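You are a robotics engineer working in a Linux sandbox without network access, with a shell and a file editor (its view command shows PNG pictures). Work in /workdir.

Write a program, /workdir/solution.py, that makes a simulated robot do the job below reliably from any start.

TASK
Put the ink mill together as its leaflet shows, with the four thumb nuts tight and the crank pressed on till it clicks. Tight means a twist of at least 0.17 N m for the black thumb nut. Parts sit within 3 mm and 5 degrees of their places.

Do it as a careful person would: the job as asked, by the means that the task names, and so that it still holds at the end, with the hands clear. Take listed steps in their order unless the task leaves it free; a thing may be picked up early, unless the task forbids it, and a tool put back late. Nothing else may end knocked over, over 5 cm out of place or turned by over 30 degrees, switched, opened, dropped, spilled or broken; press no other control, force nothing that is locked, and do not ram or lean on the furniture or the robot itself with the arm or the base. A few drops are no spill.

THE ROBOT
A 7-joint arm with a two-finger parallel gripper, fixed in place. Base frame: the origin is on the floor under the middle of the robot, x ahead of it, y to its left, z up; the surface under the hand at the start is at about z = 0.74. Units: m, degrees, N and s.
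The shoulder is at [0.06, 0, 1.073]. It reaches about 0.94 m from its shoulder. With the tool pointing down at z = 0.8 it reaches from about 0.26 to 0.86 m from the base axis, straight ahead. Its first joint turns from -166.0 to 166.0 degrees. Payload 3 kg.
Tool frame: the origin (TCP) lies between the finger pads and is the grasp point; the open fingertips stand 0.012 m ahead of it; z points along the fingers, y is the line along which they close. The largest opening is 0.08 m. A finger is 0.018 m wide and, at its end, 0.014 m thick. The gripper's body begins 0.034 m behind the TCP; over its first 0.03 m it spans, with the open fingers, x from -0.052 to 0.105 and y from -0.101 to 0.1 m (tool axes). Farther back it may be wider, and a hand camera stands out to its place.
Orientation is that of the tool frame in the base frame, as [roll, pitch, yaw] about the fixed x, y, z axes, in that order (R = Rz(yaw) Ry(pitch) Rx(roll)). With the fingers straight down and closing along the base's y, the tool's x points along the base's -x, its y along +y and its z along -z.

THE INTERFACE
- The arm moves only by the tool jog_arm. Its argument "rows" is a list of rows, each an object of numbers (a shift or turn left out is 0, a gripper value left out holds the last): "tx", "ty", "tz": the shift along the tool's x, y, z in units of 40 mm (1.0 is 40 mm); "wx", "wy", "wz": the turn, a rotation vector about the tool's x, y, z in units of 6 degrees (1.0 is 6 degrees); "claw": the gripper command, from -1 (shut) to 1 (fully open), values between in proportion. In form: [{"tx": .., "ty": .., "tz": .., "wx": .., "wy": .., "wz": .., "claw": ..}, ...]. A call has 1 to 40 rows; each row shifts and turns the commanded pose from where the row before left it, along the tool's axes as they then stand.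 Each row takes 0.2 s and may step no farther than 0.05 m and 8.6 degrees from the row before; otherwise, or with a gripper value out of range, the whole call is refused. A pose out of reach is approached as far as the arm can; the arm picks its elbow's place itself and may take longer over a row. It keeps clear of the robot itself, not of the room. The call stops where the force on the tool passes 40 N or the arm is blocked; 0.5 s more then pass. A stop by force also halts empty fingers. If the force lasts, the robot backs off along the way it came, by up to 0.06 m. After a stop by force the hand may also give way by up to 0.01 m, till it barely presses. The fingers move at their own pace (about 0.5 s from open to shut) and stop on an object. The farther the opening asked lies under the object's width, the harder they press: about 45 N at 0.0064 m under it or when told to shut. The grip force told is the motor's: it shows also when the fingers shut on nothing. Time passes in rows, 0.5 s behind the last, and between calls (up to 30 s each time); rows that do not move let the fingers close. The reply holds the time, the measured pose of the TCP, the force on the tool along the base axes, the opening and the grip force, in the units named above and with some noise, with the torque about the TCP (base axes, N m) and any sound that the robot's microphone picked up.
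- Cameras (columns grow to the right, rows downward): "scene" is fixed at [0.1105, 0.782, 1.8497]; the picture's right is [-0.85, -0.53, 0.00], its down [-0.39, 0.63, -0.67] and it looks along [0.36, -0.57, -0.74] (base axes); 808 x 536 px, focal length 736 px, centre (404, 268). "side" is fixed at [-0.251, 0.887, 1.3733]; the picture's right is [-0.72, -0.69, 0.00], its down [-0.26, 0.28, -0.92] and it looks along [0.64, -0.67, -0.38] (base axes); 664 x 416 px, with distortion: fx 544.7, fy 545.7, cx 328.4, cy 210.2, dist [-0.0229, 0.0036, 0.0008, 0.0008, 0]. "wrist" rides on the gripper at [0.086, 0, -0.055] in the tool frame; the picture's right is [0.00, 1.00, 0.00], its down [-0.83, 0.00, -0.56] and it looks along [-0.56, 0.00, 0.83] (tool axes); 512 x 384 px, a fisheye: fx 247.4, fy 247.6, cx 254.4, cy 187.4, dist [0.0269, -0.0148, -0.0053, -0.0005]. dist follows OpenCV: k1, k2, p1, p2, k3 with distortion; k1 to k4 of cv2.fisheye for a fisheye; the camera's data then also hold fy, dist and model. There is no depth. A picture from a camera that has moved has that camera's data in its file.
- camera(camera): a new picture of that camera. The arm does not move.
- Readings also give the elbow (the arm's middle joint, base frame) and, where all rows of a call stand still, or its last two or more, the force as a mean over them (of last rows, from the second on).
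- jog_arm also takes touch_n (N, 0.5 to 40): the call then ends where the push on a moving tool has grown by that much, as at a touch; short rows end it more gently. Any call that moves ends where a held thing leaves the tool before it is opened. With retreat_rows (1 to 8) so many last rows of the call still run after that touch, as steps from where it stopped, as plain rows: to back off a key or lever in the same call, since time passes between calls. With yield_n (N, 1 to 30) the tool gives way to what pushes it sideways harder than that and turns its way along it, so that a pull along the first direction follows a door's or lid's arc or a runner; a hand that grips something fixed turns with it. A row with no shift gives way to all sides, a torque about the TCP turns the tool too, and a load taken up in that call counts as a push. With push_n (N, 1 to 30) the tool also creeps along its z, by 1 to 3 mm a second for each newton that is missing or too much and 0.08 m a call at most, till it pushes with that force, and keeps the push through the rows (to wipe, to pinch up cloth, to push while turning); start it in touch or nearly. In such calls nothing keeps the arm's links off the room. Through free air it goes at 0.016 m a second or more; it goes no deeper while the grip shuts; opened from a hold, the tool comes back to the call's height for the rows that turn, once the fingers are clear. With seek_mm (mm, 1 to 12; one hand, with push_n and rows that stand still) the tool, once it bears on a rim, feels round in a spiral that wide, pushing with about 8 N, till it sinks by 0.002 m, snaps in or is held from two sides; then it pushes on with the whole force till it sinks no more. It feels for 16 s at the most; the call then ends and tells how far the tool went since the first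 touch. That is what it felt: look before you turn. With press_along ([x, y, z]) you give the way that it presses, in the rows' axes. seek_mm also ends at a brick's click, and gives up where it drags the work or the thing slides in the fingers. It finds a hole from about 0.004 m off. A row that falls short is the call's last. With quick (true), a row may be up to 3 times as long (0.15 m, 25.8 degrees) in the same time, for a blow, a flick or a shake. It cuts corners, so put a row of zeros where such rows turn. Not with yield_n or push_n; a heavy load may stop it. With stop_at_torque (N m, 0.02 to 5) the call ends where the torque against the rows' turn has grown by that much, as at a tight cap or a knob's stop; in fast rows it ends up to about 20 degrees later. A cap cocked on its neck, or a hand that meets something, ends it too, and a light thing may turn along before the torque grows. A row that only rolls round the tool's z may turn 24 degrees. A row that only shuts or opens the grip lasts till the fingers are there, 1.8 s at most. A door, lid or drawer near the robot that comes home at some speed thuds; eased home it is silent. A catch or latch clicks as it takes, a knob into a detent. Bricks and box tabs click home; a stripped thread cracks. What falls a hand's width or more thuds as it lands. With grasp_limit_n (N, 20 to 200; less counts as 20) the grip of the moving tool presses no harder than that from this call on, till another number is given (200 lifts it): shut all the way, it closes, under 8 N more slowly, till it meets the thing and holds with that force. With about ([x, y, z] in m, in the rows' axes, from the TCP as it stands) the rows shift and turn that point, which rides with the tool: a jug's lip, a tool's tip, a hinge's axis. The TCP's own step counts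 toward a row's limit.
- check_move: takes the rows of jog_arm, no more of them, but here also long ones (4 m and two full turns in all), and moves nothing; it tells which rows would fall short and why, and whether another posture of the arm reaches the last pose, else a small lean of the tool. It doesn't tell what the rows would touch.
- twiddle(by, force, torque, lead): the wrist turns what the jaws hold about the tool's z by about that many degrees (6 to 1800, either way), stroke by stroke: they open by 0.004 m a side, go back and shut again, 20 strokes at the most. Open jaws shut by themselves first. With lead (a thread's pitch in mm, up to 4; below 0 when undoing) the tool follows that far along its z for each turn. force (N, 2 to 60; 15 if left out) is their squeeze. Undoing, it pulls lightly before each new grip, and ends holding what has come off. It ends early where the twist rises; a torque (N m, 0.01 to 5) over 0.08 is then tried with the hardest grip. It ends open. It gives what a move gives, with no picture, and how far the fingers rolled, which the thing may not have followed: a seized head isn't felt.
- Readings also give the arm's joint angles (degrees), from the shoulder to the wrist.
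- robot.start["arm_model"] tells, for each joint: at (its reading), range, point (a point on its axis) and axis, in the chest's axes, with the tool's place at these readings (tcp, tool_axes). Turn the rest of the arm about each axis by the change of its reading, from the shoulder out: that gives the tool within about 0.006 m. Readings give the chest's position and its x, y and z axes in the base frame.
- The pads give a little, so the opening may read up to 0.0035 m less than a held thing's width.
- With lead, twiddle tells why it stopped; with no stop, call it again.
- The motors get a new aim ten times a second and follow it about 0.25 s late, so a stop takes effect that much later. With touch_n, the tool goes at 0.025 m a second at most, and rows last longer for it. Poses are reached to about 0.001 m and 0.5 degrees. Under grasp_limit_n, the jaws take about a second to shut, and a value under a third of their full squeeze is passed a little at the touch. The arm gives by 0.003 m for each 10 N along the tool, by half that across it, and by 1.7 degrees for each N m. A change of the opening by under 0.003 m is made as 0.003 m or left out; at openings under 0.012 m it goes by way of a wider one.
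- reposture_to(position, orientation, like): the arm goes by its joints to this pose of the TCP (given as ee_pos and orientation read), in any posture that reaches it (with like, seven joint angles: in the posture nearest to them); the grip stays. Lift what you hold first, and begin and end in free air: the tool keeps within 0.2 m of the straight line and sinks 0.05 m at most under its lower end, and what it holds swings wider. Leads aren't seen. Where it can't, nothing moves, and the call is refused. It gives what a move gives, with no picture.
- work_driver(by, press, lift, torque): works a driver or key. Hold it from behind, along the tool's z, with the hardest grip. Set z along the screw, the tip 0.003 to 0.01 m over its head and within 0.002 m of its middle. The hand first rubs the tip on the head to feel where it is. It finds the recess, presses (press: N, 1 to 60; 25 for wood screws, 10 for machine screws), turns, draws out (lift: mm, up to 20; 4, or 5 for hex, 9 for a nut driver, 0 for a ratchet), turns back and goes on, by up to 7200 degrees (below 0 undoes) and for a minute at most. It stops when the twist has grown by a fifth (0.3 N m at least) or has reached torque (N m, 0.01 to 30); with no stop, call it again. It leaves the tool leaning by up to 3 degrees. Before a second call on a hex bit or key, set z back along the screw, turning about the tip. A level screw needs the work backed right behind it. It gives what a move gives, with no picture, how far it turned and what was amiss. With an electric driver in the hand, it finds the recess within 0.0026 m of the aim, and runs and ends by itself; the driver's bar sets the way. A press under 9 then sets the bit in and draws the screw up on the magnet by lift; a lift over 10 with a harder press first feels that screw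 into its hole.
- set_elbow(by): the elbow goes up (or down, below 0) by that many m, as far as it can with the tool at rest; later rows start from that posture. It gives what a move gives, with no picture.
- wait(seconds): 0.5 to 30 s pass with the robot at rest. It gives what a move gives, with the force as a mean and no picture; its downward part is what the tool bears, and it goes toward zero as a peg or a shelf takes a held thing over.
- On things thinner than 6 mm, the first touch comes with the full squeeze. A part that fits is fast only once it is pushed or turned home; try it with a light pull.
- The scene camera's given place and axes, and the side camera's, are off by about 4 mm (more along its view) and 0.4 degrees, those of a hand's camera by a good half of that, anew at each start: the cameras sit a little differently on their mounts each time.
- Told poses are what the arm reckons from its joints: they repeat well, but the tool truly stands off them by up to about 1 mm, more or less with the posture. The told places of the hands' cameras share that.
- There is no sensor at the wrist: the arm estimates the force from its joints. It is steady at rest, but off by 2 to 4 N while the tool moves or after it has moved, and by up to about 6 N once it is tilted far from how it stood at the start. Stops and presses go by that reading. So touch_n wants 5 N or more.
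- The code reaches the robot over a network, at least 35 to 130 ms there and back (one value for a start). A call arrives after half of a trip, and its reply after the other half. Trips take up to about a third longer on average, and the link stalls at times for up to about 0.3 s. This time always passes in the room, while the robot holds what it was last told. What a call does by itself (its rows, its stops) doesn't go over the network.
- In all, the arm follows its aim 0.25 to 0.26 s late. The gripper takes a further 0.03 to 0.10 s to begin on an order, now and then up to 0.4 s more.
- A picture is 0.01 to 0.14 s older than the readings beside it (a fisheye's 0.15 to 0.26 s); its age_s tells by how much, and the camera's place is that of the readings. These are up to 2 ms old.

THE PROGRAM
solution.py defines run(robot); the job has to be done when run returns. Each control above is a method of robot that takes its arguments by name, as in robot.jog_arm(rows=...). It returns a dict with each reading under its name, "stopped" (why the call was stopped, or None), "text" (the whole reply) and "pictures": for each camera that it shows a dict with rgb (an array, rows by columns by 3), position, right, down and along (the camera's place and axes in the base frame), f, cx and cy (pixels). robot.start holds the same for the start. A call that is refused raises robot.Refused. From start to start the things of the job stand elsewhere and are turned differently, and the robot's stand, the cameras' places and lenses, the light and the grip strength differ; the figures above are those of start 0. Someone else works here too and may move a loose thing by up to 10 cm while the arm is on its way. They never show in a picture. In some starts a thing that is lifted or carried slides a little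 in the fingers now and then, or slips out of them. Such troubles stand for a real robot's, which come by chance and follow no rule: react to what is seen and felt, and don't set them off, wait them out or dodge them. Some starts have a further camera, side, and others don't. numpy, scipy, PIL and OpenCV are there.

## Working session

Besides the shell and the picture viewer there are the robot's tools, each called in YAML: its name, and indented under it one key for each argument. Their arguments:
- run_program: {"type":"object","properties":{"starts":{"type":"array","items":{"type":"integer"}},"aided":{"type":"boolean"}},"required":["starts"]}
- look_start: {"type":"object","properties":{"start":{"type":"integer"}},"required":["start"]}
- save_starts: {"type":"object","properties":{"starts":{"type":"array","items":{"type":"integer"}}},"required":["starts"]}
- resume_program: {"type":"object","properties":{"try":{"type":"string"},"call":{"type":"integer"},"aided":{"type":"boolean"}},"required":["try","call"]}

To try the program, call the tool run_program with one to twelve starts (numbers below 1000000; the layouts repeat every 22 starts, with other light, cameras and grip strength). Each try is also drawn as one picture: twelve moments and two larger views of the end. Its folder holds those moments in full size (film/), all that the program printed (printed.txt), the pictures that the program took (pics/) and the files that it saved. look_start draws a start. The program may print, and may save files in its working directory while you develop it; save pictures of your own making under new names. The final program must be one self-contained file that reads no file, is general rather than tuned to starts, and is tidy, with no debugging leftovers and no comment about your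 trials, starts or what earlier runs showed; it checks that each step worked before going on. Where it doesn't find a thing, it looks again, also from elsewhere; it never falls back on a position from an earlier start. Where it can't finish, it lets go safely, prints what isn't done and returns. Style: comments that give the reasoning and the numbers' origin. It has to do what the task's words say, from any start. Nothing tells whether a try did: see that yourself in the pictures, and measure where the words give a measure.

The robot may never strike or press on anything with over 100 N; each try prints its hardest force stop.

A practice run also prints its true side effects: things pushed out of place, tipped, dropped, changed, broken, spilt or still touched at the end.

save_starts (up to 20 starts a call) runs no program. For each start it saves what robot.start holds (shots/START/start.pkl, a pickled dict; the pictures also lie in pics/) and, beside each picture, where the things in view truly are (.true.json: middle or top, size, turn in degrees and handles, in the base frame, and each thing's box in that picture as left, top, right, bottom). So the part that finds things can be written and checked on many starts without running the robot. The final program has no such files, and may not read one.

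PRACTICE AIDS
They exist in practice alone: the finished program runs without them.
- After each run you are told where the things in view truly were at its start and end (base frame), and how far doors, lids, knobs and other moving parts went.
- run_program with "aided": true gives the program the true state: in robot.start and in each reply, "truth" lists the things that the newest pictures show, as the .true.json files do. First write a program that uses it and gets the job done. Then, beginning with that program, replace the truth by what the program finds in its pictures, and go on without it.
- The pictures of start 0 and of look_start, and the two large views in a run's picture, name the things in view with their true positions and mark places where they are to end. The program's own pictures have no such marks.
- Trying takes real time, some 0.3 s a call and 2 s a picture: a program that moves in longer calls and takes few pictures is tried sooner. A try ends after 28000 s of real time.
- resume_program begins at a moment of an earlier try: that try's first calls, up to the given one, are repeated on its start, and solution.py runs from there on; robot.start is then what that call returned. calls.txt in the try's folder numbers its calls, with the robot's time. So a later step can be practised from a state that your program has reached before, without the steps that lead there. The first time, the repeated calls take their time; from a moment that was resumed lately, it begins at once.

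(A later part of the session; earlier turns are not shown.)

run_program:
  starts: [54,55,56,57,58,59,60,61,62,63,64,65]

```text
start 54: the program ran to its end; ended at 1543 s after 947 calls; force stops 0; side effects: none; picture: runs/026_start54/film.png
truly, at the start (base frame, m): blue catch dish middle [0.381, 0.287, 0.748], turned -178.0 degrees; brass bearing block middle [0.517, 0.361, 0.751], turned 105.0 degrees; brass bearing block middle [0.31, 0.836, 0.751], turned -62.0 degrees; brass bearing block middle [0.264, 0.553, 0.751], turned -25.0 degrees; brass bearing block middle [0.32, 0.495, 0.751], turned 125.0 degrees; brass bearing block middle [0.292, 0.372, 0.751], turned -58.0 degrees; brass bearing block middle [0.162, 0.711, 0.751], turned -58.0 degrees; white roller middle [0.62, 0.391, 0.764], turned -124.0 degrees; white roller middle [0.691, 0.493, 0.764], turned -124.0 degrees; grey drive roller middle [0.66, 0.435, 0.764], turned 55.0 degrees; cap bar middle [0.294, 0.642, 0.751], turned -46.0 degrees; cap bar middle [0.12, 0.802, 0.751], turned 150.0 degrees; copper hopper middle [0.489, 0.697, 0.758], turned -44.0 degrees; red gear guard middle [0.83, 0.411, 0.777], turned -24.0 degrees; black thumb nut middle [0.18, 0.647, 0.748], turned 26.0 degrees; black thumb nut middle [0.348, 0.744, 0.748], turned -131.0 degrees
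truly, at the end (base frame, m): blue catch dish middle [0.46, 0.503, 0.76], turned 135.0 degrees; brass bearing block middle [0.474, 0.593, 0.797], turned 135.0 degrees; brass bearing block middle [0.422, 0.541, 0.797], turned -45.0 degrees; brass bearing block middle [0.55, 0.516, 0.797], turned -45.0 degrees; brass bearing block middle [0.497, 0.464, 0.797], turned 135.0 degrees; brass bearing block middle [0.524, 0.49, 0.797], turned -45.0 degrees; brass bearing block middle [0.447, 0.567, 0.797], turned -45.0 degrees; white roller middle [0.506, 0.56, 0.802], turned -135.0 degrees; white roller middle [0.454, 0.507, 0.802], turned -136.0 degrees; grey drive roller middle [0.485, 0.528, 0.802], turned -135.0 degrees; cap bar middle [0.524, 0.491, 0.819], turned -45.0 degrees; cap bar middle [0.448, 0.566, 0.819], turned 135.0 degrees; copper hopper middle [0.499, 0.541, 0.839], turned -45.0 degrees; red gear guard middle [0.43, 0.584, 0.789], turned -45.0 degrees; black thumb nut middle [0.477, 0.443, 0.829], turned -117.0 degrees; black thumb nut middle [0.401, 0.52, 0.829], turned 142.0 degrees

start 55: the program ran to its end; ended at 1372 s after 756 calls; force stops 0; side effects: none; picture: runs/026_start55/film.png
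truly, at the start (base frame, m): blue catch dish middle [0.481, -0.565, 0.748], turned -145.0 degrees; brass bearing block middle [0.578, -0.318, 0.751], turned 104.0 degrees; brass bearing block middle [0.586, 0.021, 0.751], turned 95.0 degrees; brass bearing block middle [0.639, 0.149, 0.751], turned 69.0 degrees; brass bearing block middle [0.709, 0.165, 0.751], turned 130.0 degrees; brass bearing block middle [0.804, -0.227, 0.751], turned 132.0 degrees; brass bearing block middle [0.482, -0.014, 0.751], turned 178.0 degrees; white roller middle [0.641, -0.432, 0.764], turned -178.0 degrees; white roller middle [0.765, -0.429, 0.764], turned -178.0 degrees; grey drive roller middle [0.701, -0.438, 0.764], turned 1.0 degrees; cap bar middle [0.409, 0.124, 0.751], turned 55.0 degrees; cap bar middle [0.835, 0.11, 0.751], turned 178.0 degrees; copper hopper middle [0.778, -0.089, 0.758], turned -72.0 degrees; red gear guard middle [0.749, -0.563, 0.777], turned -86.0 degrees; black thumb nut middle [0.651, -0.017, 0.748], turned 168.0 degrees; black thumb nut middle [0.704, 0.063, 0.748], turned -70.0 degrees
truly, at the end (base frame, m): blue catch dish middle [0.629, -0.22, 0.76], turned -90.0 degrees; brass bearing block middle [0.667, -0.165, 0.797], turned 90.0 degrees; brass bearing block middle [0.704, -0.165, 0.797], turned 90.0 degrees; brass bearing block middle [0.667, -0.274, 0.797], turned -90.0 degrees; brass bearing block middle [0.63, -0.273, 0.797], turned 90.0 degrees; brass bearing block middle [0.63, -0.166, 0.797], turned 90.0 degrees; brass bearing block middle [0.704, -0.274, 0.797], turned 90.0 degrees; white roller middle [0.704, -0.211, 0.802], turned -180.0 degrees; white roller middle [0.631, -0.213, 0.802], turned 180.0 degrees; grey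 drive roller middle [0.667, -0.219, 0.802], turned -180.0 degrees; cap bar middle [0.667, -0.165, 0.819], turned 90.0 degrees; cap bar middle [0.667, -0.274, 0.819], turned -90.0 degrees; copper hopper middle [0.685, -0.22, 0.839], turned -90.0 degrees; red gear guard middle [0.668, -0.141, 0.79], turned -90.0 degrees; black thumb nut middle [0.733, -0.166, 0.829], turned 164.0 degrees; black thumb nut middle [0.601, -0.274, 0.829], turned -46.0 degrees

start 56: the program ran to its end; ended at 1531 s after 929 calls; force stops 0; side effects: none; picture: runs/026_start56/film.png
truly, at the start (base frame, m): blue catch dish middle [0.851, -0.298, 0.748], turned -120.0 degrees; brass bearing block middle [0.638, -0.022, 0.751], turned -80.0 degrees; brass bearing block middle [0.428, 0.364, 0.751], turned 128.0 degrees; brass bearing block middle [0.465, 0.235, 0.751], turned -59.0 degrees; brass bearing block middle [0.829, -0.085, 0.751], turned -147.0 degrees; brass bearing block middle [0.586, 0.32, 0.751], turned -85.0 degrees; brass bearing block middle [0.651, 0.217, 0.751], turned 10.0 degrees; white roller middle [0.634, -0.128, 0.764], turned 172.0 degrees; white roller middle [0.756, -0.145, 0.764], turned 172.0 degrees; grey drive roller middle [0.691, -0.144, 0.764], turned -9.0 degrees; cap bar middle [0.494, 0.131, 0.751], turned -94.0 degrees; cap bar middle [0.642, 0.48, 0.751], turned -55.0 degrees; copper hopper middle [0.709, 0.284, 0.758], turned -86.0 degrees; red gear guard middle [0.618, -0.299, 0.777], turned -95.0 degrees; black thumb nut middle [0.408, 0.185, 0.748], turned 89.0 degrees; black thumb nut middle [0.736, 0.399, 0.748], turned 69.0 degrees
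truly, at the end (base frame, m): blue catch dish middle [0.63, 0.081, 0.76], turned 90.0 degrees; brass bearing block middle [0.63, 0.134, 0.797], turned 90.0 degrees; brass bearing block middle [0.667, 0.026, 0.797], turned -90.0 degrees; brass bearing block middle [0.63, 0.026, 0.797], turned 90.0 degrees; brass bearing block middle [0.667, 0.135, 0.797], turned -90.0 degrees; brass bearing block middle [0.704, 0.026, 0.797], turned -90.0 degrees; brass bearing block middle [0.704, 0.135, 0.797], turned -90.0 degrees; white roller middle [0.63, 0.087, 0.802], turned -180.0 degrees; white roller middle [0.704, 0.089, 0.802], turned -180.0 degrees; grey drive roller middle [0.667, 0.081, 0.802], turned -180.0 degrees; cap bar middle [0.666, 0.134, 0.819], turned 90.0 degrees; cap bar middle [0.666, 0.026, 0.819], turned -90.0 degrees; copper hopper middle [0.684, 0.081, 0.839], turned -90.0 degrees; red gear guard middle [0.666, 0.159, 0.79], turned -90.0 degrees; black thumb nut middle [0.733, 0.026, 0.829], turned -160.0 degrees; black thumb nut middle [0.601, 0.134, 0.829], turned 9.0 degrees

start 57: the program ran to its end; ended at 1406 s after 840 calls; force stops 0; side effects: none; picture: runs/026_start57/film.png
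truly, at the start (base frame, m): blue catch dish middle [0.546, -0.34, 0.748], turned 140.0 degrees; brass bearing block middle [0.506, -0.231, 0.751], turned -7.0 degrees; brass bearing block middle [0.705, 0.161, 0.751], turned 39.0 degrees; brass bearing block middle [0.589, 0.021, 0.751], turned -141.0 degrees; brass bearing block middle [0.575, 0.255, 0.751], turned -35.0 degrees; brass bearing block middle [0.416, 0.233, 0.751], turned -173.0 degrees; brass bearing block middle [0.793, -0.173, 0.751], turned 116.0 degrees; white roller middle [0.668, -0.333, 0.764], turned -167.0 degrees; white roller middle [0.789, -0.305, 0.764], turned -167.0 degrees; grey drive roller middle [0.727, -0.327, 0.764], turned 12.0 degrees; cap bar middle [0.661, 0.065, 0.751], turned -179.0 degrees; cap bar middle [0.457, 0.084, 0.751], turned -99.0 degrees; copper hopper middle [0.783, 0.094, 0.758], turned -86.0 degrees; red gear guard middle [0.797, -0.485, 0.777], turned -123.0 degrees; black thumb nut middle [0.799, -0.074, 0.748], turned -94.0 degrees; black thumb nut middle [0.473, -0.021, 0.748], turned 142.0 degrees
truly, at the end (base frame, m): blue catch dish middle [0.629, -0.12, 0.76], turned -89.0 degrees; brass bearing block middle [0.63, -0.066, 0.797], turned -90.0 degrees; brass bearing block middle [0.704, -0.174, 0.797], turned -90.0 degrees; brass bearing block middle [0.704, -0.066, 0.797], turned -90.0 degrees; brass bearing block middle [0.63, -0.174, 0.797], turned -90.0 degrees; brass bearing block middle [0.667, -0.174, 0.797], turned 90.0 degrees; brass bearing block middle [0.667, -0.066, 0.797], turned 90.0 degrees; white roller middle [0.704, -0.111, 0.802], turned 180.0 degrees; white roller middle [0.631, -0.112, 0.802], turned 180.0 degrees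; grey drive roller middle [0.668, -0.119, 0.802], turned -180.0 degrees; cap bar middle [0.667, -0.066, 0.819], turned -90.0 degrees; cap bar middle [0.666, -0.174, 0.819], turned 90.0 degrees; copper hopper middle [0.685, -0.12, 0.839], turned -90.0 degrees; red gear guard middle [0.667, -0.042, 0.79], turned -90.0 degrees; black thumb nut middle [0.601, -0.066, 0.829], turned 97.0 degrees; black thumb nut middle [0.733, -0.066, 0.829], turned -46.0 degrees

start 58: the program ran to its end; ended at 1580 s after 1011 calls; force stops 0; side effects: none; picture: runs/026_start58/film.png
truly, at the start (base frame, m): blue catch dish middle [0.472, 0.241, 0.748], turned 87.0 degrees; brass bearing block middle [0.393, 0.321, 0.751], turned 164.0 degrees; brass bearing block middle [0.283, 0.675, 0.751], turned 95.0 degrees; brass bearing block middle [0.234, 0.352, 0.751], turned -178.0 degrees; brass bearing block middle [0.258, 0.451, 0.751], turned -4.0 degrees; brass bearing block middle [0.462, 0.763, 0.751], turned 119.0 degrees; brass bearing block middle [0.491, 0.598, 0.751], turned 34.0 degrees; white roller middle [0.69, 0.314, 0.764], turned -145.0 degrees; white roller middle [0.793, 0.384, 0.764], turned -145.0 degrees; grey drive roller middle [0.743, 0.341, 0.764], turned 34.0 degrees; cap bar middle [0.393, 0.608, 0.751], turned 53.0 degrees; cap bar middle [0.418, 0.451, 0.751], turned 36.0 degrees; copper hopper middle [0.39, 0.793, 0.758], turned 58.0 degrees; red gear guard middle [0.762, 0.14, 0.777], turned -34.0 degrees; black thumb nut middle [0.454, 0.516, 0.748], turned -103.0 degrees; black thumb nut middle [0.247, 0.578, 0.748], turned -128.0 degrees
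truly, at the end (base frame, m): blue catch dish middle [0.53, 0.431, 0.76], turned 134.0 degrees; brass bearing block middle [0.595, 0.419, 0.797], turned 135.0 degrees; brass bearing block middle [0.568, 0.393, 0.797], turned 135.0 degrees; brass bearing block middle [0.62, 0.445, 0.797], turned 135.0 degrees; brass bearing block middle [0.544, 0.522, 0.797], turned 135.0 degrees; brass bearing block middle [0.492, 0.469, 0.797], turned 135.0 degrees; brass bearing block middle [0.518, 0.496, 0.797], turned 135.0 degrees; white roller middle [0.577, 0.49, 0.802], turned -135.0 degrees; white roller middle [0.524, 0.436, 0.802], turned -135.0 degrees; grey drive roller middle [0.556, 0.458, 0.802], turned -135.0 degrees; cap bar middle [0.595, 0.42, 0.819], turned -45.0 degrees; cap bar middle [0.518, 0.496, 0.819], turned -45.0 degrees; copper hopper middle [0.569, 0.471, 0.839], turned -45.0 degrees; red gear guard middle [0.501, 0.513, 0.79], turned -45.0 degrees; black thumb nut middle [0.472, 0.449, 0.829], turned 113.0 degrees; black thumb nut middle [0.548, 0.373, 0.829], turned -6.0 degrees

start 59: the program ran to its end; ended at 2056 s after 932 calls; force stops 0; side effects: none; picture: runs/026_start59/film.png
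truly, at the start (base frame, m): blue catch dish middle [0.583, 0.109, 0.748], turned 170.0 degrees; brass bearing block middle [0.595, 0.231, 0.751], turned 36.0 degrees; brass bearing block middle [0.492, 0.245, 0.751], turned 84.0 degrees; brass bearing block middle [0.288, 0.533, 0.751], turned 61.0 degrees; brass bearing block middle [0.572, 0.274, 0.751], turned -1.0 degrees; brass bearing block middle [0.435, 0.525, 0.751], turned 3.0 degrees; brass bearing block middle [0.719, 0.458, 0.751], turned 99.0 degrees; white roller middle [0.704, 0.265, 0.764], turned -125.0 degrees; white roller middle [0.776, 0.365, 0.764], turned -125.0 degrees; grey drive roller middle [0.745, 0.308, 0.764], turned 54.0 degrees; cap bar middle [0.383, 0.502, 0.751], turned 40.0 degrees; cap bar middle [0.469, 0.582, 0.751], turned 59.0 degrees; copper hopper middle [0.506, 0.701, 0.758], turned -48.0 degrees; red gear guard middle [0.927, 0.24, 0.777], turned -14.0 degrees; black thumb nut middle [0.283, 0.68, 0.748], turned -39.0 degrees; black thumb nut middle [0.22, 0.474, 0.748], turned -127.0 degrees
truly, at the end (base frame, m): blue catch dish middle [0.566, 0.396, 0.76], turned -45.0 degrees; brass bearing block middle [0.579, 0.486, 0.797], turned 135.0 degrees; brass bearing block middle [0.656, 0.41, 0.797], turned 135.0 degrees; brass bearing block middle [0.63, 0.384, 0.797], turned -45.0 degrees; brass bearing block middle [0.553, 0.46, 0.797], turned -45.0 degrees; brass bearing block middle [0.604, 0.357, 0.797], turned -45.0 degrees; brass bearing block middle [0.527, 0.434, 0.797], turned 135.0 degrees; white roller middle [0.56, 0.401, 0.802], turned -135.0 degrees; white roller middle [0.612, 0.454, 0.802], turned -135.0 degrees; grey drive roller middle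 [0.591, 0.422, 0.802], turned -135.0 degrees; cap bar middle [0.553, 0.46, 0.819], turned -45.0 degrees; cap bar middle [0.629, 0.383, 0.819], turned 135.0 degrees; copper hopper middle [0.605, 0.435, 0.839], turned -45.0 degrees; red gear guard middle [0.536, 0.478, 0.79], turned -45.0 degrees; black thumb nut middle [0.583, 0.337, 0.829], turned -155.0 degrees; black thumb nut middle [0.6, 0.507, 0.829], turned 124.0 degrees

start 60: the program ran to its end; ended at 1419 s after 875 calls; force stops 0; side effects: none; picture: runs/026_start60/film.png
truly, at the start (base frame, m): blue catch dish middle [0.047, -0.54, 0.748], turned 174.0 degrees; brass bearing block middle [0.404, -0.688, 0.751], turned -93.0 degrees; brass bearing block middle [0.391, -0.399, 0.751], turned -147.0 degrees; brass bearing block middle [0.701, -0.231, 0.751], turned 134.0 degrees; brass bearing block middle [0.38, -0.247, 0.751], turned -18.0 degrees; brass bearing block middle [0.586, -0.299, 0.751], turned 175.0 degrees; brass bearing block middle [0.556, -0.338, 0.751], turned 72.0 degrees; white roller middle [0.208, -0.665, 0.764], turned 141.0 degrees; white roller middle [0.303, -0.744, 0.764], turned 141.0 degrees; grey drive roller middle [0.248, -0.709, 0.764], turned -40.0 degrees; cap bar middle [0.272, -0.401, 0.751], turned -3.0 degrees; cap bar middle [0.565, -0.396, 0.751], turned -50.0 degrees; copper hopper middle [0.705, -0.463, 0.758], turned -101.0 degrees; red gear guard middle [0.147, -0.838, 0.777], turned -138.0 degrees; black thumb nut middle [0.436, -0.214, 0.748], turned 22.0 degrees; black thumb nut middle [0.483, -0.128, 0.748], turned 139.0 degrees
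truly, at the end (base frame, m): blue catch dish middle [0.361, -0.53, 0.76], turned 45.0 degrees; brass bearing block middle [0.425, -0.518, 0.797], turned -135.0 degrees; brass bearing block middle [0.375, -0.621, 0.797], turned 45.0 degrees; brass bearing block middle [0.399, -0.492, 0.797], turned 45.0 degrees; brass bearing block middle [0.348, -0.594, 0.797], turned 45.0 degrees; brass bearing block middle [0.451, -0.544, 0.797], turned -135.0 degrees; brass bearing block middle [0.322, -0.568, 0.797], turned 45.0 degrees; white roller middle [0.419, -0.577, 0.802], turned 135.0 degrees; white roller middle [0.366, -0.525, 0.802], turned 135.0 degrees; grey drive roller middle [0.387, -0.556, 0.802], turned 135.0 degrees; cap bar middle [0.348, -0.594, 0.819], turned 45.0 degrees; cap bar middle [0.425, -0.518, 0.819], turned -135.0 degrees; copper hopper middle [0.399, -0.569, 0.839], turned -135.0 degrees; red gear guard middle [0.442, -0.501, 0.79], turned -135.0 degrees; black thumb nut middle [0.302, -0.548, 0.829], turned -70.0 degrees; black thumb nut middle [0.395, -0.641, 0.829], turned -1.0 degrees

start 61: the program ran to its end; ended at 1149 s after 710 calls; force stops 0; side effects: none; picture: runs/026_start61/film.png
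truly, at the start (base frame, m): blue catch dish middle [0.677, 0.093, 0.748], turned 120.0 degrees; brass bearing block middle [0.488, 0.422, 0.751], turned 105.0 degrees; brass bearing block middle [0.636, 0.178, 0.751], turned -30.0 degrees; brass bearing block middle [0.474, 0.705, 0.751], turned -17.0 degrees; brass bearing block middle [0.303, 0.411, 0.751], turned 38.0 degrees; brass bearing block middle [0.534, 0.233, 0.751], turned 148.0 degrees; brass bearing block middle [0.468, 0.496, 0.751], turned -157.0 degrees; white roller middle [0.754, 0.229, 0.764], turned -126.0 degrees; white roller middle [0.829, 0.328, 0.764], turned -126.0 degrees; grey drive roller middle [0.796, 0.272, 0.764], turned 53.0 degrees; cap bar middle [0.45, 0.771, 0.751], turned 114.0 degrees; cap bar middle [0.387, 0.563, 0.751], turned -32.0 degrees; copper hopper middle [0.568, 0.569, 0.758], turned 80.0 degrees; red gear guard middle [0.926, 0.191, 0.777], turned -21.0 degrees; black thumb nut middle [0.275, 0.615, 0.748], turned 110.0 degrees; black thumb nut middle [0.456, 0.641, 0.748], turned 47.0 degrees
truly, at the end (base frame, m): blue catch dish middle [0.6, 0.361, 0.76], turned 135.0 degrees; brass bearing block middle [0.589, 0.425, 0.797], turned 135.0 degrees; brass bearing block middle [0.665, 0.348, 0.797], turned -45.0 degrees; brass bearing block middle [0.562, 0.399, 0.797], turned -45.0 degrees; brass bearing block middle [0.692, 0.375, 0.797], turned -45.0 degrees; brass bearing block middle [0.639, 0.322, 0.797], turned 135.0 degrees; brass bearing block middle [0.616, 0.451, 0.797], turned 135.0 degrees; white roller middle [0.648, 0.419, 0.802], turned -135.0 degrees; white roller middle [0.596, 0.366, 0.802], turned -135.0 degrees; grey drive roller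 middle [0.627, 0.387, 0.802], turned -135.0 degrees; cap bar middle [0.589, 0.425, 0.819], turned -45.0 degrees; cap bar middle [0.666, 0.349, 0.819], turned -45.0 degrees; copper hopper middle [0.641, 0.4, 0.839], turned 136.0 degrees; red gear guard middle [0.572, 0.442, 0.789], turned -45.0 degrees; black thumb nut middle [0.542, 0.378, 0.829], turned -4.0 degrees; black thumb nut middle [0.636, 0.472, 0.829], turned -125.0 degrees

start 62: the program ran to its end; ended at 1399 s after 816 calls; force stops 1, the hardest at 40 N; side effects: none; picture: runs/026_start62/film.png
truly, at the start (base frame, m): blue catch dish middle [0.628, -0.673, 0.748], turned -45.0 degrees; brass bearing block middle [0.62, 0.053, 0.751], turned -46.0 degrees; brass bearing block middle [0.648, 0.106, 0.751], turned -48.0 degrees; brass bearing block middle [0.843, 0.124, 0.751], turned 110.0 degrees; brass bearing block middle [0.365, -0.098, 0.751], turned 67.0 degrees; brass bearing block middle [0.671, -0.002, 0.751], turned 168.0 degrees; brass bearing block middle [0.571, 0.176, 0.751], turned 23.0 degrees; white roller middle [0.601, -0.395, 0.764], turned 159.0 degrees; white roller middle [0.717, -0.44, 0.764], turned 159.0 degrees; grey drive roller middle [0.654, -0.424, 0.764], turned -22.0 degrees; cap bar middle [0.445, -0.306, 0.751], turned 126.0 degrees; cap bar middle [0.569, -0.018, 0.751], turned -176.0 degrees; copper hopper middle [0.741, -0.015, 0.758], turned -89.0 degrees; red gear guard middle [0.74, -0.549, 0.777], turned -96.0 degrees; black thumb nut middle [0.629, -0.072, 0.748], turned 149.0 degrees; black thumb nut middle [0.402, -0.027, 0.748], turned 35.0 degrees
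truly, at the end (base frame, m): blue catch dish middle [0.63, -0.22, 0.76], turned 90.0 degrees; brass bearing block middle [0.667, -0.274, 0.797], turned -90.0 degrees; brass bearing block middle [0.63, -0.274, 0.797], turned -90.0 degrees; brass bearing block middle [0.63, -0.166, 0.797], turned 90.0 degrees; brass bearing block middle [0.667, -0.166, 0.797], turned -90.0 degrees; brass bearing block middle [0.704, -0.166, 0.797], turned 90.0 degrees; brass bearing block middle [0.704, -0.274, 0.797], turned 90.0 degrees; white roller middle [0.63, -0.212, 0.802], turned 180.0 degrees; white roller middle [0.705, -0.211, 0.802], turned -180.0 degrees; grey drive roller middle [0.667, -0.219, 0.802], turned 180.0 degrees; cap bar middle [0.666, -0.166, 0.819], turned 91.0 degrees; cap bar middle [0.666, -0.273, 0.819], turned -90.0 degrees; copper hopper middle [0.684, -0.22, 0.839], turned 90.0 degrees; red gear guard middle [0.667, -0.142, 0.79], turned -90.0 degrees; black thumb nut middle [0.733, -0.274, 0.829], turned -69.0 degrees; black thumb nut middle [0.601, -0.274, 0.829], turned -29.0 degrees

start 63: the program ran to its end; ended at 1669 s after 954 calls; force stops 0; side effects: none; picture: runs/026_start63/film.png
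truly, at the start (base frame, m): blue catch dish middle [0.382, 0.352, 0.748], turned -115.0 degrees; brass bearing block middle [0.527, 0.275, 0.751], turned -3.0 degrees; brass bearing block middle [0.51, 0.316, 0.751], turned -24.0 degrees; brass bearing block middle [0.302, 0.549, 0.751], turned 53.0 degrees; brass bearing block middle [0.344, 0.568, 0.751], turned -83.0 degrees; brass bearing block middle [0.299, 0.467, 0.751], turned -41.0 degrees; brass bearing block middle [0.327, 0.722, 0.751], turned -115.0 degrees; white roller middle [0.714, 0.3, 0.764], turned -127.0 degrees; white roller middle [0.79, 0.398, 0.764], turned -127.0 degrees; grey drive roller middle [0.756, 0.342, 0.764], turned 52.0 degrees; cap bar middle [0.395, 0.592, 0.751], turned 42.0 degrees; cap bar middle [0.246, 0.682, 0.751], turned -121.0 degrees; copper hopper middle [0.474, 0.707, 0.758], turned 114.0 degrees; red gear guard middle [0.799, 0.172, 0.777], turned -39.0 degrees; black thumb nut middle [0.378, 0.455, 0.748], turned 166.0 degrees; black thumb nut middle [0.351, 0.807, 0.748], turned -1.0 degrees
truly, at the end (base frame, m): blue catch dish middle [0.531, 0.432, 0.76], turned 135.0 degrees; brass bearing block middle [0.492, 0.47, 0.797], turned 135.0 degrees; brass bearing block middle [0.518, 0.496, 0.797], turned -45.0 degrees; brass bearing block middle [0.544, 0.522, 0.797], turned -45.0 degrees; brass bearing block middle [0.595, 0.419, 0.797], turned 135.0 degrees; brass bearing block middle [0.569, 0.393, 0.797], turned 135.0 degrees; brass bearing block middle [0.62, 0.446, 0.797], turned 135.0 degrees; white roller middle [0.577, 0.49, 0.802], turned -135.0 degrees; white roller middle [0.525, 0.437, 0.802], turned -135.0 degrees; grey drive roller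 middle [0.556, 0.458, 0.802], turned -135.0 degrees; cap bar middle [0.518, 0.496, 0.819], turned 135.0 degrees; cap bar middle [0.594, 0.419, 0.819], turned 135.0 degrees; copper hopper middle [0.569, 0.471, 0.839], turned 135.0 degrees; red gear guard middle [0.501, 0.513, 0.79], turned -45.0 degrees; black thumb nut middle [0.565, 0.542, 0.829], turned 26.0 degrees; black thumb nut middle [0.472, 0.449, 0.829], turned -141.0 degrees

start 64: the program ran to its end; ended at 1362 s after 737 calls; force stops 2, the hardest at 40 N; side effects: none; picture: runs/026_start64/film.png
truly, at the start (base frame, m): blue catch dish middle [0.455, -0.162, 0.748], turned 142.0 degrees; brass bearing block middle [0.555, -0.274, 0.751], turned 18.0 degrees; brass bearing block middle [0.81, -0.241, 0.751], turned 72.0 degrees; brass bearing block middle [0.383, -0.008, 0.751], turned -143.0 degrees; brass bearing block middle [0.542, -0.173, 0.751], turned -100.0 degrees; brass bearing block middle [0.564, 0.226, 0.751], turned 45.0 degrees; brass bearing block middle [0.636, 0.033, 0.751], turned -151.0 degrees; white roller middle [0.659, -0.416, 0.764], turned -180.0 degrees; white roller middle [0.783, -0.417, 0.764], turned -180.0 degrees; grey drive roller middle [0.719, -0.424, 0.764], turned -1.0 degrees; cap bar middle [0.688, -0.028, 0.751], turned 1.0 degrees; cap bar middle [0.721, -0.003, 0.751], turned -1.0 degrees; copper hopper middle [0.772, 0.021, 0.758], turned -93.0 degrees; red gear guard middle [0.627, -0.597, 0.777], turned -101.0 degrees; black thumb nut middle [0.507, 0.013, 0.748], turned 176.0 degrees; black thumb nut middle [0.741, 0.128, 0.748], turned 164.0 degrees
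truly, at the end (base frame, m): blue catch dish middle [0.63, -0.219, 0.76], turned -89.0 degrees; brass bearing block middle [0.63, -0.166, 0.797], turned -90.0 degrees; brass bearing block middle [0.63, -0.274, 0.797], turned 90.0 degrees; brass bearing block middle [0.667, -0.274, 0.797], turned 90.0 degrees; brass bearing block middle [0.704, -0.166, 0.797], turned 90.0 degrees; brass bearing block middle [0.667, -0.166, 0.797], turned -90.0 degrees; brass bearing block middle [0.704, -0.274, 0.797], turned 90.0 degrees; white roller middle [0.704, -0.212, 0.802], turned 180.0 degrees; white roller middle [0.63, -0.213, 0.802], turned -180.0 degrees; grey drive roller middle [0.667, -0.22, 0.802], turned 180.0 degrees; cap bar middle [0.667, -0.166, 0.819], turned 90.0 degrees; cap bar middle [0.667, -0.273, 0.819], turned -90.0 degrees; copper hopper middle [0.686, -0.22, 0.839], turned 90.0 degrees; red gear guard middle [0.667, -0.142, 0.789], turned -90.0 degrees; black thumb nut middle [0.601, -0.274, 0.829], turned 69.0 degrees; black thumb nut middle [0.733, -0.274, 0.829], turned 62.0 degrees

start 65: the program ran to its end; ended at 1356 s after 841 calls; force stops 1, the hardest at 40 N; side effects: none; picture: runs/026_start65/film.png
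truly, at the start (base frame, m): blue catch dish middle [0.419, -0.277, 0.748], turned -112.0 degrees; brass bearing block middle [0.848, 0.081, 0.751], turned 57.0 degrees; brass bearing block middle [0.786, -0.292, 0.751], turned 160.0 degrees; brass bearing block middle [0.69, 0.153, 0.751], turned -169.0 degrees; brass bearing block middle [0.517, -0.076, 0.751], turned 14.0 degrees; brass bearing block middle [0.424, 0.066, 0.751], turned -131.0 degrees; brass bearing block middle [0.563, -0.049, 0.751], turned 67.0 degrees; white roller middle [0.631, -0.421, 0.764], turned -179.0 degrees; white roller middle [0.755, -0.419, 0.764], turned -179.0 degrees; grey drive roller middle [0.691, -0.428, 0.764], turned 0.0 degrees; cap bar middle [0.496, -0.176, 0.751], turned 94.0 degrees; cap bar middle [0.658, -0.012, 0.751], turned -44.0 degrees; copper hopper middle [0.788, 0.002, 0.758], turned -90.0 degrees; red gear guard middle [0.701, -0.605, 0.777], turned -65.0 degrees; black thumb nut middle [0.652, 0.162, 0.748], turned 177.0 degrees; black thumb nut middle [0.543, -0.226, 0.748], turned -101.0 degrees
truly, at the end (base frame, m): blue catch dish middle [0.631, -0.221, 0.76], turned -90.0 degrees; brass bearing block middle [0.63, -0.274, 0.797], turned -90.0 degrees; brass bearing block middle [0.63, -0.166, 0.797], turned 90.0 degrees; brass bearing block middle [0.667, -0.166, 0.797], turned -90.0 degrees; brass bearing block middle [0.667, -0.274, 0.797], turned -90.0 degrees; brass bearing block middle [0.704, -0.166, 0.797], turned 89.0 degrees; brass bearing block middle [0.704, -0.274, 0.797], turned -91.0 degrees; white roller middle [0.704, -0.212, 0.802], turned 179.0 degrees; white roller middle [0.63, -0.213, 0.802], turned 179.0 degrees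; grey drive roller middle [0.667, -0.219, 0.802], turned 180.0 degrees; cap bar middle [0.667, -0.166, 0.819], turned 90.0 degrees; cap bar middle [0.667, -0.274, 0.819], turned -90.0 degrees; copper hopper middle [0.686, -0.22, 0.839], turned -90.0 degrees; red gear guard middle [0.667, -0.142, 0.789], turned -90.0 degrees; black thumb nut middle [0.601, -0.166, 0.829], turned 78.0 degrees; black thumb nut middle [0.601, -0.274, 0.829], turned 129.0 degrees
```

```bash
cd /workdir/dev; cp -r /workdir/dev /workdir/dev_backup_d; python rep.py 026 | cut -c1-220; cat ../runs/026_start*/printed.txt | head -30
```

```text
== 026_start54 step 18 calls 947 t 1542.9  cal0.638 12:0.17 12:0.19 13:0.20 14:0.24 15:0.21 
   0/29 or slid 0.573 0.91 [-3.6 -0.6 1.3 | 0.3 -0.5 0.0] SLID
   4/90 take 3.22 True 0.0148 0.04 [0.582 38.1 0.761 9.42 -7.43 142] skew 19.1 [-0.415 -1.11e-13 21]
   6/140 take 7.46 False 0.0148 0.032 [0.869 73.5 0.76 -22.1 -34.1 138] skew 8 [-9.64 0 18.3]
   6/155 studied bearing block 0.837 0.342 [0.00439 -0.00405 1]
   11/240 TROUBLE the fingers don't get hold of it
   11/254 studied cap bar 0.837 0 [-1.63e-11 2.56e-10 1]
   14/539 or slid 0.635 0.787 [-0.7 -0.3 1.2 | 0.0 -2.1 -0.0] SLID
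   15/638 take 1.39 True 0.0234 0.038 [0.796 68.9 0.759 -7.47 -2.88 21.1] skew 8 [1.54e-09 0 18.6]
   17/912 take 4.74 True 0.0158 0.037 [0.873 28.1 0.815 -1.05 -25.4 34.8] skew 16 [25.7 -1.11e-13 70.5]
   17/917 or slid 0.572 0.76 [0.2 -0.2 1.0 | 2.1 0.4 -0.1] SLID
   18/938: heard: snap / stopped in row 5: it sank and bears again, or is held from two sides
   18/942 seated 0.578 0.212 (0.875 1) [0.1 -0.2 -0.6 | 0.7 89.9 -1.6]
== 026_start55 step 18 calls 756 t 1372.2  cal0.562 12:0.26 13:0.26 14:0.22 15:0.17 
   1/50 MISS it isn't where it was
   1/53 found bearing block 0.763 [-0.0829 0.173 -5.07e-05] 0
   1/57 studied bearing block 0.692 0 [1.06e-11 9.47e-11 1]
   1/57 TROUBLE it isn't where it was
   6/156 take 4.94 True 0.0148 0.043 [0.776 -16.9 0.761 -10.6 -5.64 28] skew 32.1 [-0.844 1.11e-13 21.3]
   6/161 or slid 0.528 0.72 [-1.9 -0.3 0.0 | 0.4 2.9 0.5] SLID
   7/175 in hand 0.0351 0.578 [-0.2 -0.1 0.8 | -0.0 -0.6 -0.2]
   9/207 or slid 0.506 0.837 [-6.1 0.2 5.1 | -0.6 16.5 0.3] SLID
   11/237: heard: thud / stopped in row 11: the held thing left the tool
   11/237 MISS it slipped out of the fingers
   11/239 found cap bar 0.928 [-0.134 0.262 -7.7e-05] 0
   11/243 studied cap bar 0.753 0 [-1.08e-11 -1.52e-13 1]
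   11/243 TROUBLE it slipped out of the fingers
   14/475 or slid 0.49 0.692 [0.1 -0.3 0.9 | 0.1 -2.7 0.2] SLID
   ... 18
== 026_start56 step 18 calls 929 t 1531.0  cal0.713 12:0.20 13:0.17 13:0.18 14:0.16 14:0.19 15:0.19 
   0/37 studied dish 0.67 0 [3e-10 -2.47e-10 1]
   0/39 take 6.13 False 0.0025 0.017 [0.837 -23.4 0.76 -2.25 -19.9 -6.46] skew 1.18e-15 [6.96 38.3 19.1]
   0/46 or slid 0.669 0.79 [2.7 0.5 3.3 | -0.3 14.1 0.0] SLID
   0/54 studied dish 0.638 0.711 [-0.00157 0.0123 1]
   1/76 MISS it isn't where it was
   1/79 found bearing block 0.856 [-0.171 0.231 -0.00023] 0
   1/83 studied bearing block 0.728 0 [1.16e-11 -8.28e-12 1]
   1/83 TROUBLE it isn't where it was
   5/157 take 2.66 True 0.0148 0.035 [0.774 -6.41 0.755 0 -0 115] skew 15 [1.63e-09 0 15]
   6/182 take 6.15 False 0.0258 0.04 [0.577 -2.02 0.755 9.76 2.17 -77.4] skew 9.29e-16 [-2.67 4.27e-10 15.1]
   6/187 in hand 0.0255 0.598 [-0.5 -0.1 0.2 | -0.0 -0.1 0.0]
   6/198 studied bearing block 0.802 0.124 [0.000362 -0.00214 1]
   18/915 in hand 0.0171 0.59 [0.3 0.2 -0.3 | -0.2 0.0 0.2]
   18/920: heard: snap
   ... 16
== 026_start57 step 18 calls 840 t 1405.6  cal0.657 12:0.21 13:0.27 14:0.14 14:0.22 15:0.00 15:0.24 
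   4/98 or slid 0.609 0.764 [-0.6 0.2 0.6 | 0.1 -1.2 -0.7] SLID
   10/187 or slid 0.681 0.836 [1.0 0.2 0.1 | 0.1 -3.5 0.1] SLID
   11/202 in hand 0.0134 0.565 [0.5 -0.4 -0.2 | -0.0 0.0 0.1]
   11/209 seated 0.72 5.04 (0.756 1) [-0.2 -0.0 5.0 | -0.3 0.5 0.1] PROUD
   15/594 take 8.49 False 0.0234 0.038 [0.742 -5.7 0.761 -7.77 -7.45 155] skew 4 [-2.52 0 21.3]
   15/609 studied thumb nut 0.952 0.338 [-0.00222 -0.00547 1]
   17/789 take 6.01 False 0.0158 0.03 [0.821 -33.3 0.811 -0.0263 -10 180] skew 1.82e-15 [48.7 -4.21e-08 81.1]
   18/834: heard: snap / stopped in row 5: it sank and bears again, or is held from two sides
== 026_start58 step 18 calls 1011 t 1579.8  cal0.824 12:0.00 12:0.20 13:0.22 14:0.30 15:0.12 15:0.19 
   6/125 take 4.07 True 0.0148 0.036 [0.858 62.2 0.764 2.82 -25.2 149] skew 16 [-5.13 0 24.4]
   9/177 gone thumb nut 0.391 (0) [0.124 -0.179 0.00045]
   15/735 take 7.08 False 0.0234 0.037 [0.648 52.6 0.757 -18.5 7.69 67.4] skew 2.37e-15 [-5.76 -2.82e-10 15.8]
   15/750 studied thumb nut 0.929 0 [1.59e-11 -3.8e-11 1]
   15/757 or slid 0.784 0.956 [0.0 0.0 -0.3 | -0.1 1.5 -0.0] SLID
   16/904 take 3.43 True 0.044 0.057 [0.859 67.4 0.773 -3.75 -23.7 81] skew 24 [-2.6e-08 0 33]
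   16/908 TROUBLE the fingers don't get hold of it
   16/922 studied hopper 0.894 0 [4.87e-11 -1.63e-10 1]
   16/924 take 3.93 True 0.044 0.057 [0.86 67.5 0.773 -3.83 -23.7 -99.2] skew 24 [1.43e-08 0 33]
   16/928 TROUBLE the fingers don't get hold of it
   16/930 take 4.52 True 0.044 0.063 [0.861 67.4 0.773 14.7 -27.1 76.7] skew 24 [11.3 0 31]
   16/935 in hand 0.0445 0.216 [0.3 0.3 -0.5 | -0.0 -0.0 0.2]
   16/937 in hand 0.0445 0.315 [-0.3 0.2 0.2 | 0.0 0.1 -1.0]
   16/937 TROUBLE it has slid in the fingers
   ... 21
== 026_start59 step 18 calls 932 t 2056.4  cal0.807 12:0.23 13:0.20 14:0.25 15:0.08 15:0.21 
   2/65: stopped in row 5: the held thing left the tool
   2/66 MISS it slipped out of the fingers
   2/68 found bearing block 0.892 [-0.0444 0.178 -0.00023] 0
   2/68 found bearing block 0.393 [-0.0134 -0.16 0.0131] 90
   2/72 studied bearing block 0.781 0 [3.53e-12 -5.48e-12 1]
   2/72 TROUBLE it slipped out of the fingers
   6/142 take 3.34 True 0.0148 0.032 [0.801 34.9 0.759 -11.6 -5.42 -26.6] skew 8 [2.6 0 19.3]
   7/165 or slid 0.562 0.735 [-2.9 -0.5 1.3 | 0.1 0.3 0.3] SLID
   9/195 gone bearing block 0.393 (0.314) [-0.0134 -0.16 0.0131]
   17/747 take 8.24 False 0.0158 0.037 [0.871 11.9 0.809 18.8 -27.9 59.4] skew 16 [-18.7 1.11e-13 91.6]
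   17/753: stopped in row 14: the held thing left the tool
   17/753 MISS it slipped out of the fingers
   17/755 found guard 0.939 [-0.122 -0.341 0.00818] 90
   17/759 TROUBLE it slipped out of the fingers
   ... 34
== 026_start60 step 18 calls 875 t 1419.1  cal0.782 12:0.24 13:0.14 13:0.14 13:0.22 14:0.17 15:0.16 15:0.20 
   0/29 studied dish 0.0106 0 [-1.46e-10 -7.73e-11 1]
   0/29 found dish 0.724 [-0.266 -0.222 0.000256] 0
   0/29 TROUBLE the hand can't get at it
   0/31 MISS it isn't where it was
   0/33 found dish 1 [-0.309 -0.2 0.000217] 0
   0/37 studied dish 0.749 0 [-1.72e-10 -2.04e-10 1]
   0/37 TROUBLE it isn't where it was
   5/128 take 5.54 True 0.0148 0.044 [0.768 -63.6 0.761 10.4 6.01 30.1] skew 32.1 [0.844 -2.78e-14 21.4]
   5/133 or slid 0.475 0.954 [-4.6 -0.3 -0.4 | 0.9 -3.8 -0.6] SLID
   18/870: heard: snap
== 026_start61 step 18 calls 710 t 1149.2  cal0.829 12:0.24 13:0.25 14:0.19 15:0.23 
   0/30 or slid 0.769 0.966 [-1.6 0.6 0.0 | -0.3 -0.6 -0.1] SLID
   7/148 or slid 0.517 0.667 [-3.1 0.5 1.4 | -0.2 0.2 0.1] SLID
   11/208 take 3.49 True 0.014 0.031 [0.832 64.9 0.759 -0.539 -12.8 139] skew 8 [38.9 -1.11e-13 26.6]
   17/677 take 6.36 True 0.0158 0.047 [0.887 12.4 0.815 -10.1 -31.8 53.9] skew 32 [13 -2.22e-13 73.9]
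   17/682 or slid 0.355 0.699 [0.1 0.5 7.9 | -2.5 1.4 0.5] SLID
   18/705: heard: snap / stopped in row 5: it sank and bears again, or is held from two sides
== 026_start62 step 18 calls 816 t 1399.4  cal0.725 12:0.26 13:0.21 14:0.23 15:0.04 15:0.25 
   0/33 take 7.15 False 0.054 0.068 [0.882 -49.8 0.763 3.75 -39.8 185] skew 1.78e-15 [-15.1 1.16e-09 18]
   0/47 studied dish 0.649 0 [2.71e-10 4.48e-10 1]
   6/156 take 3.55 True 0.0148 0.04 [0.792 9.11 0.762 -12.8 -8.91 -5.41] skew 20.7 [2.2 1.39e-14 22.3]
   8/188 gone bearing block 0.364 (0.567) [-0.085 -0.162 0.000173]
   14/463 or slid 0.533 0.67 [1.3 -0.2 -0.5 | -0.0 3.1 -0.0] SLID
   14/472 studied thumb nut 0.88 0 [1.98e-11 -6.44e-12 1]
   15/589 take 5.4 False 0.0234 0.037 [0.261 5.93 0.756 1.05 9.94 174] skew 4.93e-16 [2.76 9.7e-11 15.6]
   15/603 studied thumb nut 0.923 0.238 [0.00243 0.00338 1]
   15/652: stopped in row 1: the force on the tool passed its limit at 40 N (the readings are from after the stop)
   17/785 gone thumb nut 0.346 (0 0 0 0) [0.00451 -0.16 0.000161]
   17/787 take 5.23 True 0.0158 0.037 [0.875 -38.8 0.815 -3.12 -25.2 30.1] skew 16 [25.7 0 70.5]
   18/811: heard: snap
== 026_start63 step 18 calls 954 t 1669.3  cal0.644 12:0.19 13:0.17 14:0.23 15:-0.01 15:0.18 
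   5/121: stopped in row 4: the held thing left the tool
   5/121 MISS it slipped out of the fingers
   5/123 found bearing block 0.778 [-0.175 -0.0806 0.0219] 180
   5/123 found bearing block 0.399 [0.0269 -0.202 0.0219] 180
   5/127 studied bearing block 0.738 180 [1.84e-11 -3.89e-11 -1]
   5/127 TROUBLE it slipped out of the fingers
   6/151 take 18.7 False 0.0148 0.029 [0.507 32.5 0.757 24.7 -17 55.5] skew 1.63e-15 [-6.05 -3.07e-09 -2.4]
   6/156 or slid 0.799 0.929 [1.5 0.1 -0.2 | 0.2 -4.7 0.5] SLID
   6/166 studied bearing block 0.864 90 [-1 1.31e-10 -5.31e-11]
   6/168 take 9.12 False 0.0148 0.033 [0.433 32.3 0.76 16.2 -14.1 28.1] skew 8 [-14.1 -5.55e-14 13.1]
   6/183 studied bearing block 0.834 0 [-1.97e-11 -9.17e-11 1]
   7/203 gone bearing block 0.399 (0.0492) [0.0269 -0.202 0.0219]
   13/398 or slid 0.0867 0.98 [1.7 0.1 2.0 | -0.2 1.4 -0.0] SLID
   14/569 take 2.66 True 0.0234 0.039 [0.783 51.6 0.759 -7.92 -1.13 8.13] skew 8 [-2.85e-09 1.67e-13 18.7]
   ... 32
== 026_start64 step 18 calls 737 t 1361.8  cal0.732 12:0.19 13:0.25 14:0.26 15:0.30 
   4/93 take 2.01 True 0.0148 0.035 [0.513 -19.9 0.755 0 -0 175] skew 15 [-2.99e-11 -1.39e-14 15]
   5/111 MISS it isn't where it was
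   5/113 found bearing block 0.997 [-0.178 0.395 -0.00055] 0
   5/117 studied bearing block 0.827 0 [-3.9e-11 7.03e-11 1]
   5/117 TROUBLE it isn't where it was
   6/145 take 5.08 True 0.0148 0.036 [0.562 -29.1 0.764 -1.7 -25.3 139] skew 16 [-5.13 1.11e-13 24.4]
   6/150 or slid 0.49 0.888 [-0.5 0.4 -1.3 | 1.2 -0.5 -0.2] SLID
   9/192 gone thumb nut 0.384 (0) [0.118 -0.157 0.000183]
   11/227: stopped in row 1: the force on the tool passed its limit at 40 N (the readings are from after the stop)
   15/564 take 7.76 False 0.0234 0.037 [0.681 -9.77 0.757 -39.4 -6.79 99.8] skew 3.46e-15 [-11.2 -1.14e-11 13.4]
   15/567: stopped in row 1: the force on the tool passed its limit at 40 N (the readings are from after the stop)
   15/581 studied thumb nut 0.883 0.352 [0.00614 9.82e-05 1]
   15/588 or slid 0.806 0.93 [-1.2 0.2 1.0 | 0.0 -2.2 0.1] SLID
   18/731: heard: snap /  / stopped in row 5: it sank and bears again, or is held from two sides
== 026_start65 step 18 calls 841 t 1356.0  cal0.765 12:-0.02 12:0.26 13:0.23 14:0.20 15:0.04 15:0.29 
   5/108 take 3.13 True 0.0148 0.035 [0.648 13.7 0.755 0 -0 -77.8] skew 15 [-2.19e-09 1.11e-13 15]
   5/115 or slid 0.791 0.912 [-1.0 0.1 0.4 | -0.9 -2.6 -0.1] SLID
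   6/135 take 5.61 True 0.0148 0.043 [0.782 -21.8 0.762 -14.4 -5.94 62.7] skew 30.1 [-3.42 -1.11e-13 22.4]
   12/240: stopped in row 15: the force on the tool passed its limit at 40 N (the readings are from after the stop)
   15/607 TROUBLE it doesn't go in
   17/781 take 5.83 True 0.0158 0.048 [0.882 -43.3 0.815 -11.8 -29.7 68.4] skew 32 [1.2e-08 2.22e-13 75]
   17/786 or slid 0.338 0.883 [-0.6 -0.2 9.5 | 0.5 -0.1 -0.4] SLID
   17/788 or slid 0.604 0.902 [1.5 -0.1 0.0 | -0.4 -3.9 0.0] SLID
   17/792 TROUBLE it doesn't go in
   17/796 TROUBLE it doesn't go in
   18/830 or slid 0.644 0.774 [0.9 -0.6 -1.9 | -0.8 -2.2 -1.3] SLID
   18/836: heard: snap
```

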